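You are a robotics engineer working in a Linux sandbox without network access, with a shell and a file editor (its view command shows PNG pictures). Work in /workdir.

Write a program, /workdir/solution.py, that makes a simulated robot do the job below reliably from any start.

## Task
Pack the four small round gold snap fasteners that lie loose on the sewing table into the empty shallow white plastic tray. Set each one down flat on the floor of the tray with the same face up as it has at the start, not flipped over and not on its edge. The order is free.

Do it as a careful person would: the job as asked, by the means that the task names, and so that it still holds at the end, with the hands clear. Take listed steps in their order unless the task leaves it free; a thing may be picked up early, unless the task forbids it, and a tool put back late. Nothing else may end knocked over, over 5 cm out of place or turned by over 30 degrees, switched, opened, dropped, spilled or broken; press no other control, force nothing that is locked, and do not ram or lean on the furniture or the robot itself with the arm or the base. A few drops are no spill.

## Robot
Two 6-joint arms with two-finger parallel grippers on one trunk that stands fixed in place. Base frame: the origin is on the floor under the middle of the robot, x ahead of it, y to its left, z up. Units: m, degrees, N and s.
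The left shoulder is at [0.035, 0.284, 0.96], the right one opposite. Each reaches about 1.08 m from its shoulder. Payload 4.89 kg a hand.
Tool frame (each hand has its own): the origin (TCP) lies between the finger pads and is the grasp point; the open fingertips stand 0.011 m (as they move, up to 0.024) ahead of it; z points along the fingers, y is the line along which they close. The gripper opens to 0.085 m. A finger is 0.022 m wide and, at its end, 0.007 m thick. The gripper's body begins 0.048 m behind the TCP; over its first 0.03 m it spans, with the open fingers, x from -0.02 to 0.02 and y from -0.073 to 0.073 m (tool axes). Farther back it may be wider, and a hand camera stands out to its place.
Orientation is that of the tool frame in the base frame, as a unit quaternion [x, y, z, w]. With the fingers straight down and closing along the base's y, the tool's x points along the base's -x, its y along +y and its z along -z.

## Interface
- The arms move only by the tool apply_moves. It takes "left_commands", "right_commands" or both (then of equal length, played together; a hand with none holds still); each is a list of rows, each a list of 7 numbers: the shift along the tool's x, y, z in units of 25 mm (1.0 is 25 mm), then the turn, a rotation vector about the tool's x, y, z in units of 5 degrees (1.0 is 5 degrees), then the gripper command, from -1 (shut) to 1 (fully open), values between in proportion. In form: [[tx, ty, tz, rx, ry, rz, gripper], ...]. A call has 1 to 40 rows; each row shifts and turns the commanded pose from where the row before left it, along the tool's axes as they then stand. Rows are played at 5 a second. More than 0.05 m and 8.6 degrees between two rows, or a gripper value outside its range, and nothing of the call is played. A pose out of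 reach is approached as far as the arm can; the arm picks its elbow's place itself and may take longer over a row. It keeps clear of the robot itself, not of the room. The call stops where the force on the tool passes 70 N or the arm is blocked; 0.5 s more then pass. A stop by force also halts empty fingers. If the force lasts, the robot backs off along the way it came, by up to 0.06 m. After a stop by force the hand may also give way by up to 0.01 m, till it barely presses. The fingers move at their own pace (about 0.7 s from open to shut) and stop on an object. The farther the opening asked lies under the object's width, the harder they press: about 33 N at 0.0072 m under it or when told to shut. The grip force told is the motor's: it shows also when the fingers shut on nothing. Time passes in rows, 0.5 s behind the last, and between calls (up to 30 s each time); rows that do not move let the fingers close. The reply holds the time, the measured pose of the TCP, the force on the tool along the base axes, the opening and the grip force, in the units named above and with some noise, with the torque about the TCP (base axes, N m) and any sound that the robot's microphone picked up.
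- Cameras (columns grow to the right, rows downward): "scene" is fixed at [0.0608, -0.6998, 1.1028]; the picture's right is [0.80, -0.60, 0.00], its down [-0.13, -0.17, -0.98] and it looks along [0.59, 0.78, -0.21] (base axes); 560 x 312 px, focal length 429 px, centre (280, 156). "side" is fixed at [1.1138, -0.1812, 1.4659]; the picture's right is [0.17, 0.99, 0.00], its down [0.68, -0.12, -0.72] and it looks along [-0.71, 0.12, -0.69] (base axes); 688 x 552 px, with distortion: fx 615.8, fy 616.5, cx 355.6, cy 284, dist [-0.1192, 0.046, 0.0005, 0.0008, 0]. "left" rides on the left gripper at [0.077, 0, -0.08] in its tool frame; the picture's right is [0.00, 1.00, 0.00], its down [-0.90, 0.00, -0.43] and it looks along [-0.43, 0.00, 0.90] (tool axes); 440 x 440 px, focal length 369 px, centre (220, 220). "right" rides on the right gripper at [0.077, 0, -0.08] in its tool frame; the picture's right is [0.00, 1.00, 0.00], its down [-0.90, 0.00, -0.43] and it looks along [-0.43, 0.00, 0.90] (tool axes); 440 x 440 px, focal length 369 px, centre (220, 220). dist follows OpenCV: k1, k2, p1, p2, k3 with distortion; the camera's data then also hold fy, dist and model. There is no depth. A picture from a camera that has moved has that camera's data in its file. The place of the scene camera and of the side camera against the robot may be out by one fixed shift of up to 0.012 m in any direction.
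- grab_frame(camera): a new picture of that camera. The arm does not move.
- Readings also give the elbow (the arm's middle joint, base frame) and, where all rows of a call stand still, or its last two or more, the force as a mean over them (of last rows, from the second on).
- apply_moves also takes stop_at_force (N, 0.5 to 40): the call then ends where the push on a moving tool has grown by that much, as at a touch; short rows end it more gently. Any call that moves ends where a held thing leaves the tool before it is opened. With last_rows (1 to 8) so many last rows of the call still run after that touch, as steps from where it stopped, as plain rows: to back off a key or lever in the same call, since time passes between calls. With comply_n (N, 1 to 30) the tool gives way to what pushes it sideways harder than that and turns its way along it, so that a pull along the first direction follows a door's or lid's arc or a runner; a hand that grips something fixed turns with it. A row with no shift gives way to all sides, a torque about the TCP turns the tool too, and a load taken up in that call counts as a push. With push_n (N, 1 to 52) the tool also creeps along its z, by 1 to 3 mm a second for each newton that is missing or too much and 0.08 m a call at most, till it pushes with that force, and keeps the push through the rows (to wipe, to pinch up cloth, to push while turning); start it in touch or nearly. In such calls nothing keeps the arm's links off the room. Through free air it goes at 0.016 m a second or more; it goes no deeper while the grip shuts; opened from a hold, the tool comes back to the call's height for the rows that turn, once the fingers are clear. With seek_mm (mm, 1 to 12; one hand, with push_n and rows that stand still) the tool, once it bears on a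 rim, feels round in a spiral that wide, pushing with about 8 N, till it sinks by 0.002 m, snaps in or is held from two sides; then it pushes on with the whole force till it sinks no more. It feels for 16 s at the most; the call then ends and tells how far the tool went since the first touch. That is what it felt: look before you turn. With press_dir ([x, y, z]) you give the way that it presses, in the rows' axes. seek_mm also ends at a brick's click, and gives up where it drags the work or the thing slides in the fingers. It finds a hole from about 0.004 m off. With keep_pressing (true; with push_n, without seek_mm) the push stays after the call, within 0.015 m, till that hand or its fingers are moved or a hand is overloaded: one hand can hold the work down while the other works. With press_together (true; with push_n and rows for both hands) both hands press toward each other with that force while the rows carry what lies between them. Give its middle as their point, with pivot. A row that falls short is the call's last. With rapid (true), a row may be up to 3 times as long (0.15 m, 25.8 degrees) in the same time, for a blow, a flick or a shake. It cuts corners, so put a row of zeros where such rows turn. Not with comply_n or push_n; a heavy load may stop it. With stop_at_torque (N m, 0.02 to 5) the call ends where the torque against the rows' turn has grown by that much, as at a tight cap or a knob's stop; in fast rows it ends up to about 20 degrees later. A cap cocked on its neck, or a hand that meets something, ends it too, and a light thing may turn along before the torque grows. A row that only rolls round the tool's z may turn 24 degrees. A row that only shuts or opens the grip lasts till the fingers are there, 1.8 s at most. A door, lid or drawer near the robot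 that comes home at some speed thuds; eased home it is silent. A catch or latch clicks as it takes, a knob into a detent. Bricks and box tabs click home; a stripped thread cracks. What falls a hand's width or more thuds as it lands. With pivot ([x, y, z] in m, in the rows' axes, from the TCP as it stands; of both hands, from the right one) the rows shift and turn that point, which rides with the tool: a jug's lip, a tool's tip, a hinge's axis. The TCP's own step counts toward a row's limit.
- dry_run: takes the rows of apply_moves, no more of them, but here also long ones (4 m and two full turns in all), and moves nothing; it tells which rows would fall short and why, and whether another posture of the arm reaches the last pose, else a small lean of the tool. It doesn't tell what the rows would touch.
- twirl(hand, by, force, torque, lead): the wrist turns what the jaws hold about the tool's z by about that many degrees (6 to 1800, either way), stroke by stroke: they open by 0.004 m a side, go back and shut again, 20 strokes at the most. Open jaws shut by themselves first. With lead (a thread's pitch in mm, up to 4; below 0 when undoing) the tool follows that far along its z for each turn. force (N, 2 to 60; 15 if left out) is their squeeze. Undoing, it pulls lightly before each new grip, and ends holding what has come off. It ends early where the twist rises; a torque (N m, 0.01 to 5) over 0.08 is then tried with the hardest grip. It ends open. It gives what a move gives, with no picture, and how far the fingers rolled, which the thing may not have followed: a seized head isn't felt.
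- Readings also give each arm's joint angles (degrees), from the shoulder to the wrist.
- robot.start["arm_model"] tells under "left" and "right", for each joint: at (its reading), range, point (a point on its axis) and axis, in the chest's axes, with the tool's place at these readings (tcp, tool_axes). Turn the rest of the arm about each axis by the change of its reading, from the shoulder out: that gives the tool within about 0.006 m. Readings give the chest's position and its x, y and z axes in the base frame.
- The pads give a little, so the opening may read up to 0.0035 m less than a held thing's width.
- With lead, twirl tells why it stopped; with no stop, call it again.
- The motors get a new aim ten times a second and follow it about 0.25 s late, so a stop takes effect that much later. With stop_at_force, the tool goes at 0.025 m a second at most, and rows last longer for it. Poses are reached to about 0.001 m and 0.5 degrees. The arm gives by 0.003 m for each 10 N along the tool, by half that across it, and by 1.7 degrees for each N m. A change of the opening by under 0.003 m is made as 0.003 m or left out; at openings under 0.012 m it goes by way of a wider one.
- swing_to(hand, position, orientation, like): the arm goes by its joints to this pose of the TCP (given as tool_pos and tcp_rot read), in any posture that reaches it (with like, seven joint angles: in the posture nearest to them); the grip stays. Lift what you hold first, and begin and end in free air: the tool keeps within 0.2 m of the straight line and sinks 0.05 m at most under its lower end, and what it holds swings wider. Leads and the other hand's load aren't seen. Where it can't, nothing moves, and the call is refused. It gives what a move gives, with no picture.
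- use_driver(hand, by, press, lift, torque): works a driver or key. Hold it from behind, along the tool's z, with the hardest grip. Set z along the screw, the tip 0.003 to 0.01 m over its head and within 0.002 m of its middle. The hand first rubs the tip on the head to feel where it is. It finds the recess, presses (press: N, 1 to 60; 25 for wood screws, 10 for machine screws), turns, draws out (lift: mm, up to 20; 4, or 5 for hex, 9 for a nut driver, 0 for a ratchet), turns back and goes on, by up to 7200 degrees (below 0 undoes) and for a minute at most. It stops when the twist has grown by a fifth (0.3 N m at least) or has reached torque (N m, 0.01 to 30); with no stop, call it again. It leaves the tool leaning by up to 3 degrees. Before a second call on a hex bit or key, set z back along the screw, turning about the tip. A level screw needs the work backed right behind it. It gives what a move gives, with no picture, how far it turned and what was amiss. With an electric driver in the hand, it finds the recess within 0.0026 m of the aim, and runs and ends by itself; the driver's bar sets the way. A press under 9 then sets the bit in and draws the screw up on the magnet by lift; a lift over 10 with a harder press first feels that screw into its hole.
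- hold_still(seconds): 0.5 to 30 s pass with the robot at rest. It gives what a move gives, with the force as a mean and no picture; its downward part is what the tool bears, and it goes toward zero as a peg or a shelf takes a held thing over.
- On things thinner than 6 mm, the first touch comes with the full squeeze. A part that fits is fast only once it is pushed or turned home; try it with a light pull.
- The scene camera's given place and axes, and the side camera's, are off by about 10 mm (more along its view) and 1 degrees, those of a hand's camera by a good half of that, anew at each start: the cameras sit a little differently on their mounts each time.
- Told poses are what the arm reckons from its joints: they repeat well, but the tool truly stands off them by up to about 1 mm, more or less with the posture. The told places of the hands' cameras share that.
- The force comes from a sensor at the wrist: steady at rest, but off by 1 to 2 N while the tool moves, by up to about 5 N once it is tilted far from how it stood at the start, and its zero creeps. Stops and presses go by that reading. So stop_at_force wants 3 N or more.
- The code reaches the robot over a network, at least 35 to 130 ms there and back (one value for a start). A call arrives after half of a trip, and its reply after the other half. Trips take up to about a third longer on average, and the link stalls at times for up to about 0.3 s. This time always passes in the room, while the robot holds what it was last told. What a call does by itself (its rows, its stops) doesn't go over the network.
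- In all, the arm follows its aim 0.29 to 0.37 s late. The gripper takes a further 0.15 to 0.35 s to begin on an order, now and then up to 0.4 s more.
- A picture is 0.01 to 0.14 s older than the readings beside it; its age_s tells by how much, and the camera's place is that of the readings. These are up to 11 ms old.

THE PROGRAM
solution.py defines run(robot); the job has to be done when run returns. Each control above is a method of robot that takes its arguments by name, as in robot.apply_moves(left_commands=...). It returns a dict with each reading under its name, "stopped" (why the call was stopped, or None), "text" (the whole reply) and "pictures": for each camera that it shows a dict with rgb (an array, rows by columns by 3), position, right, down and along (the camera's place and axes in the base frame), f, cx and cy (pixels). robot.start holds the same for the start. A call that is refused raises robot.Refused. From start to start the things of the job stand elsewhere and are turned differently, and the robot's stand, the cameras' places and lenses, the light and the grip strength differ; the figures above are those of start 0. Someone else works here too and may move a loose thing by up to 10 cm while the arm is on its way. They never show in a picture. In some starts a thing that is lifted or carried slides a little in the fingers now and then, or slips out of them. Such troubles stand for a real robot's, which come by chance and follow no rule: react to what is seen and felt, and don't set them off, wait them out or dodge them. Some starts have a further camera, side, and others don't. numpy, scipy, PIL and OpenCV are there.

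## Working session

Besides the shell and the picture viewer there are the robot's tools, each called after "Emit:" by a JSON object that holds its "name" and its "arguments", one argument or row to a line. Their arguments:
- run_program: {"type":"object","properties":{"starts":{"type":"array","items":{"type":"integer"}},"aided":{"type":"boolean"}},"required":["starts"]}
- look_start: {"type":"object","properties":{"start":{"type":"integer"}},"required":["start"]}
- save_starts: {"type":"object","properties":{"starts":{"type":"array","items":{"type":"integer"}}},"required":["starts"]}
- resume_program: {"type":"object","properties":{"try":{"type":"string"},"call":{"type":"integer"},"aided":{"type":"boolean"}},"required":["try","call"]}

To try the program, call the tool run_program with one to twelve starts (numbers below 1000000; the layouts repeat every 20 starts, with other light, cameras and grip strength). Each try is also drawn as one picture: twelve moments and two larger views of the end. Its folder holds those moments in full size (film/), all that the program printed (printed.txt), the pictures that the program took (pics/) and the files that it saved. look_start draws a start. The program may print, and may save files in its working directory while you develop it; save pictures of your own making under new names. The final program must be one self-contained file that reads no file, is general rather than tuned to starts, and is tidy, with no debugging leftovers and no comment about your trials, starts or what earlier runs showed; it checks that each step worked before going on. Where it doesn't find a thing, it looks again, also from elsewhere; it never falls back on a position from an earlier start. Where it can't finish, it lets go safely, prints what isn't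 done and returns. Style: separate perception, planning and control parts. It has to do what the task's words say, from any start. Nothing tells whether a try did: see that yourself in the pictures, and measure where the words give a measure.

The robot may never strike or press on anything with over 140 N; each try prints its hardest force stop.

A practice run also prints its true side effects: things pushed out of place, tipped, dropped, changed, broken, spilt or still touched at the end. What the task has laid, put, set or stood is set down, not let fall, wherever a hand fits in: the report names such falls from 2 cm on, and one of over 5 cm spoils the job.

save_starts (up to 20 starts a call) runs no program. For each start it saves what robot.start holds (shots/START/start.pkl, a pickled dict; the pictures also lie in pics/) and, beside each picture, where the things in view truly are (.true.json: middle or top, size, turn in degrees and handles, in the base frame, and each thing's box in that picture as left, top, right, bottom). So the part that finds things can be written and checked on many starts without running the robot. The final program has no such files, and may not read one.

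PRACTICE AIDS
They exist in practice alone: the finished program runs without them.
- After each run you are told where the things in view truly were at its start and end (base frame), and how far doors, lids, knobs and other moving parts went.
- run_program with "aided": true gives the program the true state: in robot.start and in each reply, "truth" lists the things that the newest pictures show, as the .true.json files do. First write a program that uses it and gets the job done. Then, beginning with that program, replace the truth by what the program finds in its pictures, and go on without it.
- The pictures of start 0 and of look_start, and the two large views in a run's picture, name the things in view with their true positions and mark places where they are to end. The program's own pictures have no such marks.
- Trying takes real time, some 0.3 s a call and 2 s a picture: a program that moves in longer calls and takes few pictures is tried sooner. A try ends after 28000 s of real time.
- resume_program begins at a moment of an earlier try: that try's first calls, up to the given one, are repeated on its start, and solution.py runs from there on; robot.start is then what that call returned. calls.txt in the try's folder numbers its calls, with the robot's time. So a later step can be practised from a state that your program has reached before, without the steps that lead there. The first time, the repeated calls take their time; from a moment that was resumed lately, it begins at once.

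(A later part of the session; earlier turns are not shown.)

View /workdir/pics/a.png

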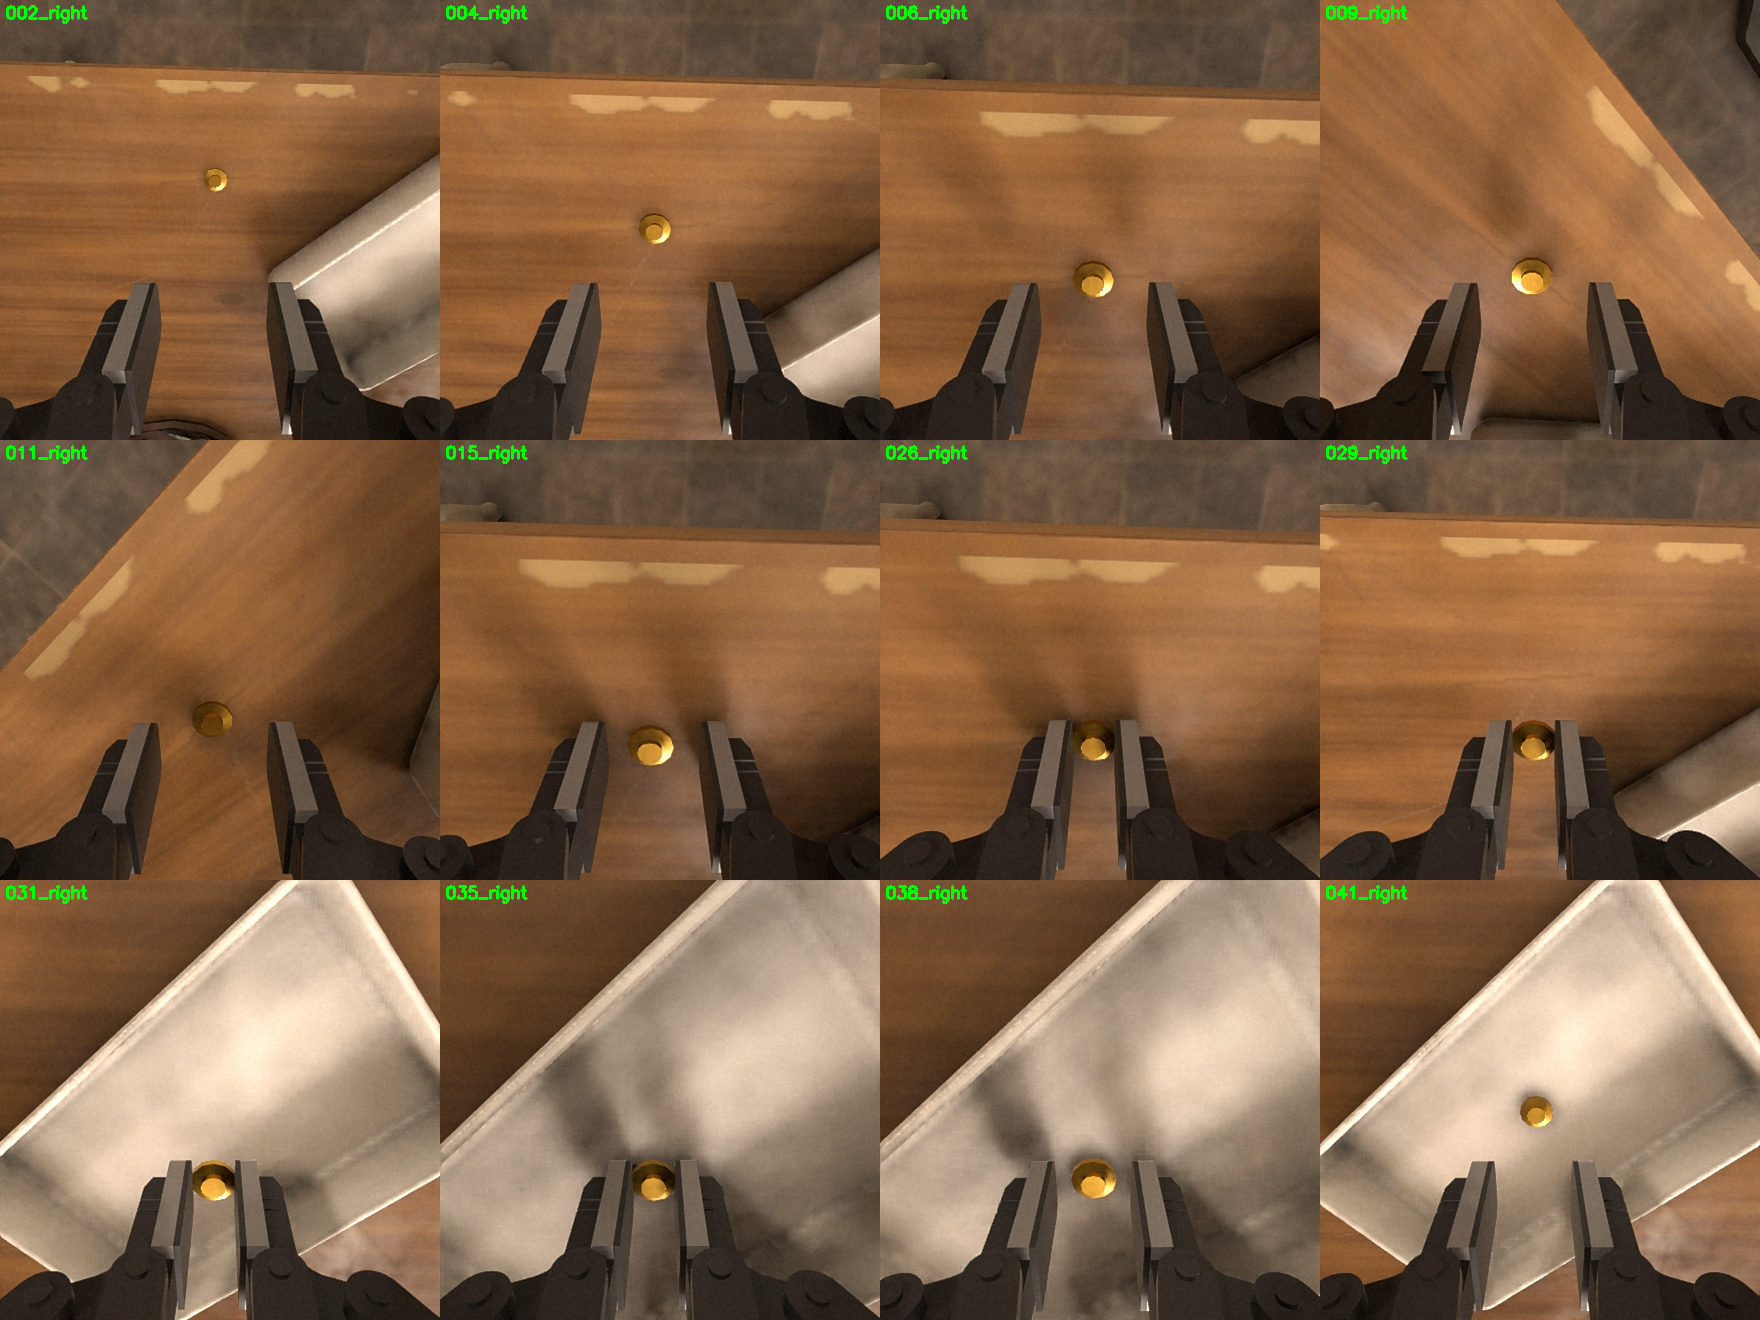

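View /workdir/pics/b.png

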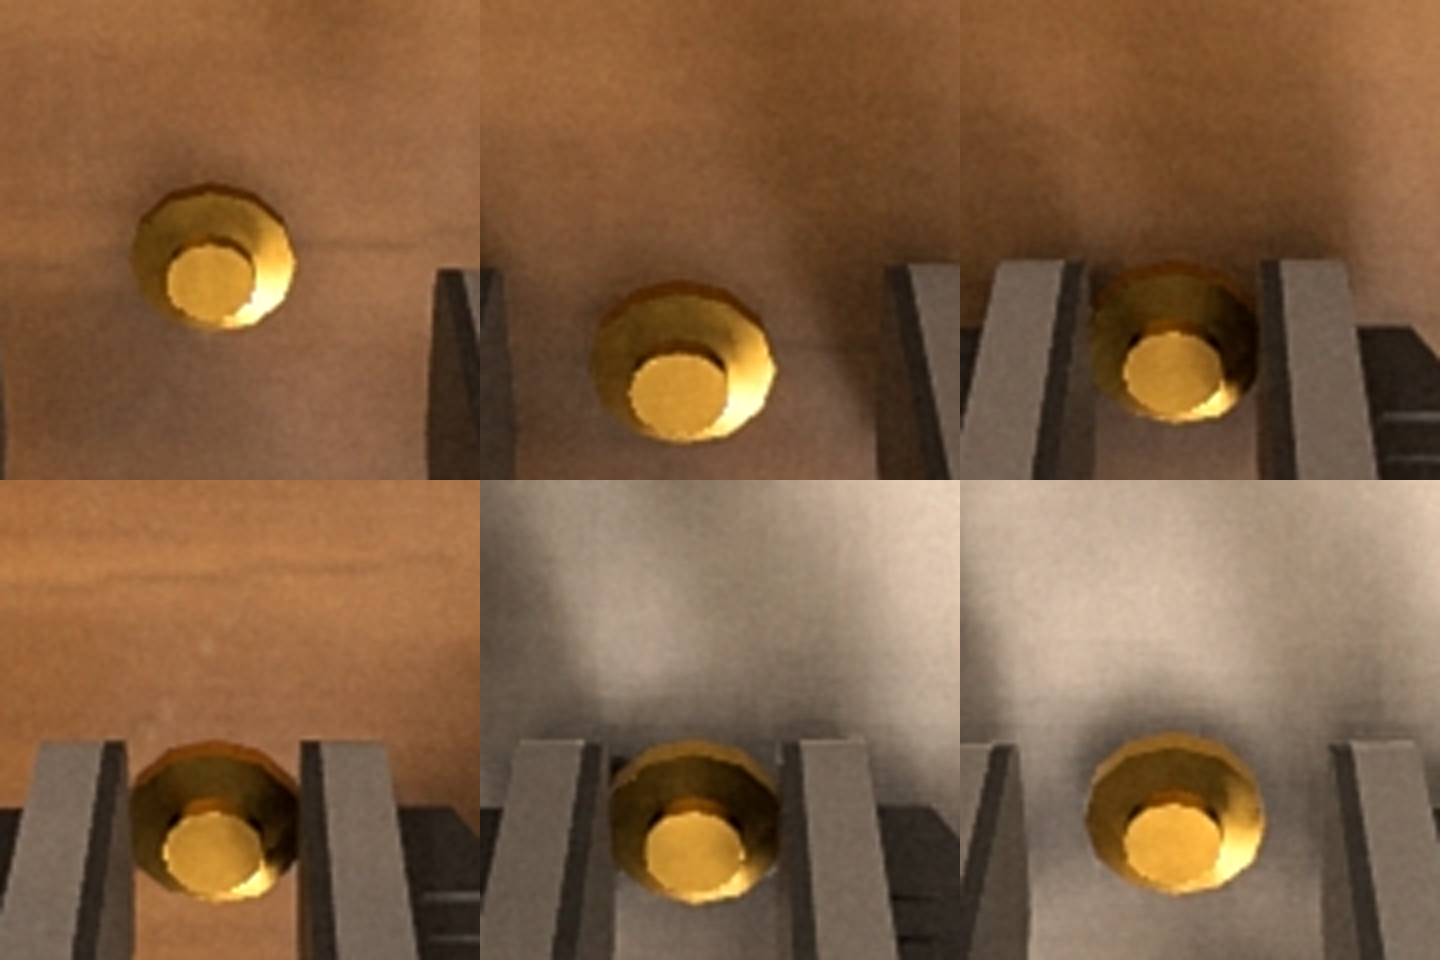

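```bash
cd /workdir; cat > an1.py <<'E'
import pickle, json, glob, numpy as np, cv2
def proj(p,P):
    d=np.asarray(P)-p['position']; z=d@p['along']
    return np.stack([p['cx']+p['f']*(d@p['right'])/z, p['cy']+p['f']*(d@p['down'])/z],-1)
tiles=[]
for i in range(20):
    s=pickle.load(open(f'shots/{i}/start.pkl','rb'))
    for c in('left','right'):
        p=s['pictures'][c]; im=p['rgb'].astype(np.float32)
        L=np.log(cv2.GaussianBlur(im,(0,0),0.8)+8)
        g=2*L[...,1]-L[...,0]-L[...,2]
        for t in json.load(open(f'shots/{i}/pics/000_{c}.true.json'))['things']:
            if t['name']=='snap fastener' and 'box' in t:
                b=t['box']; u,v=int((b[0]+b[2])/2),int((b[1]+b[3])/2)
                if not(16<=u<424 and 16<=v<424): continue
                P=p['rgb'][v-16:v+16,u-16:u+16]; G=g[v-16:v+16,u-16:u+16]
                ring=np.ones((32,32),bool); ring[4:-4,4:-4]=0
                print(i,c,'snap',P[12:20,12:20].reshape(-1,3).mean(0).round(),'bg',P[ring].mean(0).round(),'g',G[12:20,12:20].mean().round(2),G[ring].mean().round(2),G[ring].std().round(3),'uv err',(proj(p,t['centre'])-[(b[0]+b[2])/2,(b[1]+b[3])/2]).round(1))
                Gi=np.clip((G-np.median(G))*300+60,0,255).astype(np.uint8)
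                tiles.append(cv2.resize(np.vstack([P[...,::-1],np.dstack([Gi]*3)]),None,fx=3,fy=3,interpolation=cv2.INTER_NEAREST))
while len(tiles)%16: tiles.append(tiles[0]*0)
cv2.imwrite('pics/a.png',np.vstack([np.hstack(tiles[k:k+16]) for k in range(0,len(tiles),16)]))
E
python3 an1.py
```

```text
0 left snap [108.  75.  18.] bg [138.  95.  54.] g 0.82 0.17 0.025 uv err [-1.7  3.3]
0 left snap [163. 118.  35.] bg [146. 107.  66.] g 0.77 0.14 0.041 uv err [-0.5  2.1]
0 right snap [151. 104.  34.] bg [162. 109.  63.] g 0.67 0.13 0.023 uv err [-1.  -2.9]
0 right snap [137.  92.  27.] bg [145.  93.  52.] g 0.69 0.12 0.029 uv err [ 2.5 -3.5]
1 left snap [149. 110.  36.] bg [153. 111.  69.] g 0.71 0.14 0.016 uv err [-4.3 -1.7]
1 left snap [170. 130.  46.] bg [148. 107.  63.] g 0.68 0.17 0.018 uv err [2.2 0.6]
1 right snap [151. 109.  34.] bg [139. 100.  59.] g 0.73 0.16 0.013 uv err [ 0.9 -5.7]
1 right snap [146. 107.  33.] bg [142. 102.  61.] g 0.74 0.16 0.021 uv err [ 2.5 -4.5]
2 left snap [103.  74.  22.] bg [105.  75.  45.] g 0.71 0.13 0.022 uv err [-1.3 -0.4]
2 right snap [135.  98.  30.] bg [101.  74.  47.] g 0.74 0.1 0.02 uv err [6.4 1.8]
2 right snap [112.  78.  22.] bg [121.  86.  52.] g 0.72 0.14 0.038 uv err [6.3 1. ]
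3 left snap [118.  86.  31.] bg [92. 63. 38.] g 0.6 0.09 0.027 uv err [0.2 1.1]
3 left snap [109.  77.  22.] bg [105.  73.  46.] g 0.71 0.08 0.022 uv err [ 1.2 11.8]
3 right snap [149. 109.  42.] bg [120.  86.  57.] g 0.54 0.07 0.031 uv err [-3.5 -0.1]
3 right snap [143. 103.  41.] bg [129.  92.  60.] g 0.47 0.08 0.027 uv err [-4.   0.1]
4 left snap [125.  91.  28.] bg [144. 106.  68.] g 0.71 0.11 0.018 uv err [0.5 0.5]
4 right snap [138.  98.  30.] bg [105.  75.  48.] g 0.69 0.07 0.024 uv err [-7.6 -3.4]
5 left snap [100.  72.  28.] bg [122.  98.  80.] g 0.52 0.01 0.024 uv err [1.5 4. ]
5 left snap [135.  99.  34.] bg [138.  98.  62.] g 0.64 0.09 0.023 uv err [ 4.6 -0.5]
5 right snap [95. 68. 20.] bg [90. 65. 43.] g 0.68 0.07 0.021 uv err [2. 2.]
5 right snap [103.  73.  23.] bg [100.  72.  49.] g 0.63 0.05 0.015 uv err [3.  1.2]
5 right snap [151. 117.  50.] bg [136. 113.  93.] g 0.55 0.02 0.03 uv err [ 1.7 -0.5]
6 left snap [114.  84.  31.] bg [116.  84.  53.] g 0.56 0.11 0.02 uv err [-5.4  0.8]
6 left snap [117.  87.  28.] bg [111.  88.  62.] g 0.69 0.1 0.05 uv err [-5.4 -1.6]
6 right snap [154. 104.  31.] bg [147. 100.  61.] g 0.67 0.08 0.01 uv err [-5.   3.3]
6 right snap [157. 106.  31.] bg [128.  87.  56.] g 0.69 0.02 0.034 uv err [-4.1  3.1]
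7 left snap [104.  73.  19.] bg [111.  79.  45.] g 0.8 0.18 0.023 uv err [-0.4 -1.2]
7 left snap [138. 101.  32.] bg [131.  93.  53.] g 0.71 0.19 0.02 uv err [ 0.  -0.2]
7 right snap [111.  79.  23.] bg [99. 69. 41.] g 0.71 0.11 0.022 uv err [1.8 4.7]
8 left snap [158. 117.  40.] bg [137.  97.  64.] g 0.69 0.06 0.022 uv err [-8.3  2.9]
8 right snap [157. 109.  30.] bg [126.  93.  61.] g 0.78 0.1 0.038 uv err [ 3.7 -4.6]
8 right snap [120.  80.  24.] bg [121.  82.  48.] g 0.65 0.12 0.028 uv err [ 4.2 -4.4]
9 left snap [128.  92.  25.] bg [113.  80.  46.] g 0.79 0.18 0.015 uv err [ 7.6 -4.9]
9 right snap [143. 108.  34.] bg [121.  89.  56.] g 0.75 0.13 0.024 uv err [-0.7  2.1]
9 right snap [105.  74.  19.] bg [124.  89.  51.] g 0.78 0.19 0.022 uv err [-3.6  5.9]
10 left snap [139.  97.  33.] bg [154. 105.  60.] g 0.61 0.16 0.019 uv err [ 4.9 -1.2]
10 left snap [174. 129.  49.] bg [155. 108.  65.] g 0.59 0.12 0.036 uv err [ 8.  -2.5]
10 right snap [120.  83.  25.] bg [120.  82.  51.] g 0.67 0.08 0.023 uv err [12.3  3. ]
10 right snap [117.  81.  28.] bg [133.  93.  60.] g 0.56 0.07 0.025 uv err [6.1 1.6]
11 right snap [185. 137.  45.] bg [199. 151.  97.] g 0.72 0.15 0.015 uv err [-5.4  0.3]
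11 right snap [177. 130.  46.] bg [162. 117.  76.] g 0.63 0.1 0.023 uv err [-7.3 -2. ]
12 left snap [175. 128.  42.] bg [149. 105.  68.] g 0.71 0.07 0.018 uv err [-1.7 -0. ]
12 right snap [140. 107.  41.] bg [119.  90.  66.] g 0.59 0.02 0.02 uv err [1.2 1. ]
12 right snap [151. 114.  42.] bg [122.  92.  67.] g 0.6 0.02 0.02 uv err [1.1 1.7]
13 left snap [123.  96.  33.] bg [123.  93.  60.] g 0.69 0.15 0.027 uv err [0.7 2.6]
13 left snap [117.  92.  31.] bg [122.  93.  61.] g 0.71 0.13 0.013 uv err [0.3 2.9]
13 right snap [155. 113.  36.] bg [134.  97.  61.] g 0.71 0.11 0.025 uv err [-6.6 -2.7]
13 right snap [126.  89.  29.] bg [135.  96.  58.] g 0.65 0.13 0.015 uv err [-6.8 -0.7]
14 left snap [131.  99.  38.] bg [124.  91.  57.] g 0.57 0.12 0.025 uv err [-5.   2.5]
14 left snap [138. 107.  42.] bg [99. 74. 50.] g 0.58 0.09 0.054 uv err [-6.6 -0.5]
14 right snap [105.  69.  19.] bg [103.  69.  42.] g 0.67 0.09 0.022 uv err [-6.4  1. ]
14 right snap [118.  81.  23.] bg [99. 69. 46.] g 0.68 0.02 0.029 uv err [-4.6 -1.7]
15 left snap [98. 70. 20.] bg [114.  79.  43.] g 0.68 0.19 0.015 uv err [-0.7 -3.8]
15 left snap [95. 67. 19.] bg [105.  72.  38.] g 0.68 0.19 0.022 uv err [ 0.  -4.5]
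15 right snap [131.  87.  22.] bg [112.  74.  39.] g 0.77 0.16 0.021 uv err [4.2 0. ]
15 right snap [124.  83.  21.] bg [108.  72.  40.] g 0.75 0.14 0.02 uv err [5.8 0.2]
16 left snap [206. 157.  60.] bg [161. 118.  81.] g 0.64 0.07 0.02 uv err [ 7.  -6.6]
16 left snap [152. 111.  37.] bg [154. 112.  72.] g 0.68 0.1 0.016 uv err [ 4.  -5.1]
17 left snap [149. 107.  37.] bg [142. 100.  66.] g 0.64 0.04 0.036 uv err [1.  3.7]
17 right snap [122.  85.  27.] bg [117.  79.  49.] g 0.63 0.06 0.018 uv err [-3.8  0.1]
18 left snap [80. 53. 13.] bg [90. 63. 38.] g 0.69 0.12 0.023 uv err [ 1.8 -4.4]
18 left snap [96. 69. 23.] bg [102.  76.  51.] g 0.62 0.1 0.042 uv err [ 0.2 -3.3]
18 right snap [112.  78.  24.] bg [113.  81.  53.] g 0.65 0.08 0.016 uv err [3.5 0.3]
18 right snap [136. 100.  36.] bg [122.  88.  59.] g 0.61 0.06 0.02 uv err [-0.3  0.6]
19 left snap [191. 139.  46.] bg [157. 110.  67.] g 0.73 0.13 0.016 uv err [10.  -7.6]
19 right snap [156. 114.  34.] bg [129.  91.  54.] g 0.77 0.15 0.016 uv err [1.2 2.7]
19 right snap [115.  77.  18.] bg [131.  89.  47.] g 0.81 0.2 0.023 uv err [1.6 5.1]
```

View /workdir/pics/a.png

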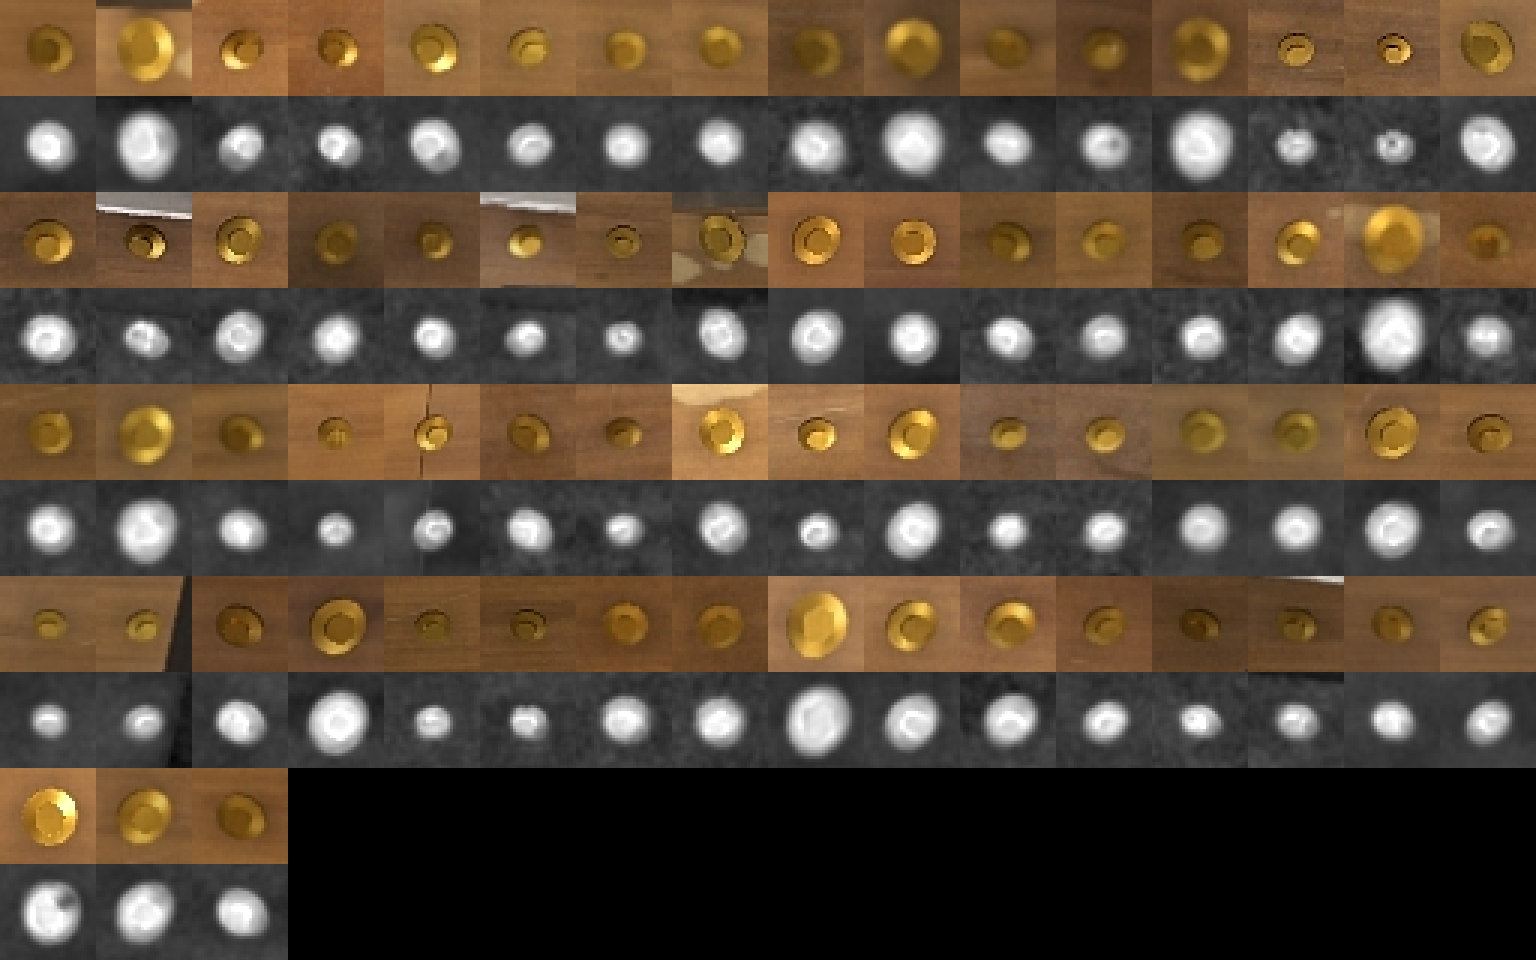

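```bash
cd /workdir; cat > an2.py <<'E'
import pickle, json, glob, numpy as np, cv2
tiles=[]
ims=[cv2.imread(f'runs/002_start0/pics/{n}_right.png')[...,::-1] for n in ['043','031','002']]
for i,c in [(0,'right'),(5,'right'),(6,'left'),(10,'left'),(2,'right'),(3,'right'),(18,'left'),(12,'right'),(14,'right')]:
    ims.append(pickle.load(open(f'shots/{i}/start.pkl','rb'))['pictures'][c]['rgb'])
for im in ims:
    L=np.log(cv2.GaussianBlur(im.astype(np.float32),(0,0),1)+8)
    w=L[...,0]-L[...,2]
    W=cv2.applyColorMap(np.clip(w*255,0,255).astype(np.uint8),cv2.COLORMAP_JET)
    tiles.append(np.vstack([im[...,::-1],W]))
out=np.vstack([np.hstack(tiles[k:k+6]) for k in range(0,len(tiles),6)])
cv2.imwrite('pics/a.png',cv2.resize(out,None,fx=0.75,fy=0.75,interpolation=cv2.INTER_AREA))
E
python3 an2.py
```

```text
(no output)
```

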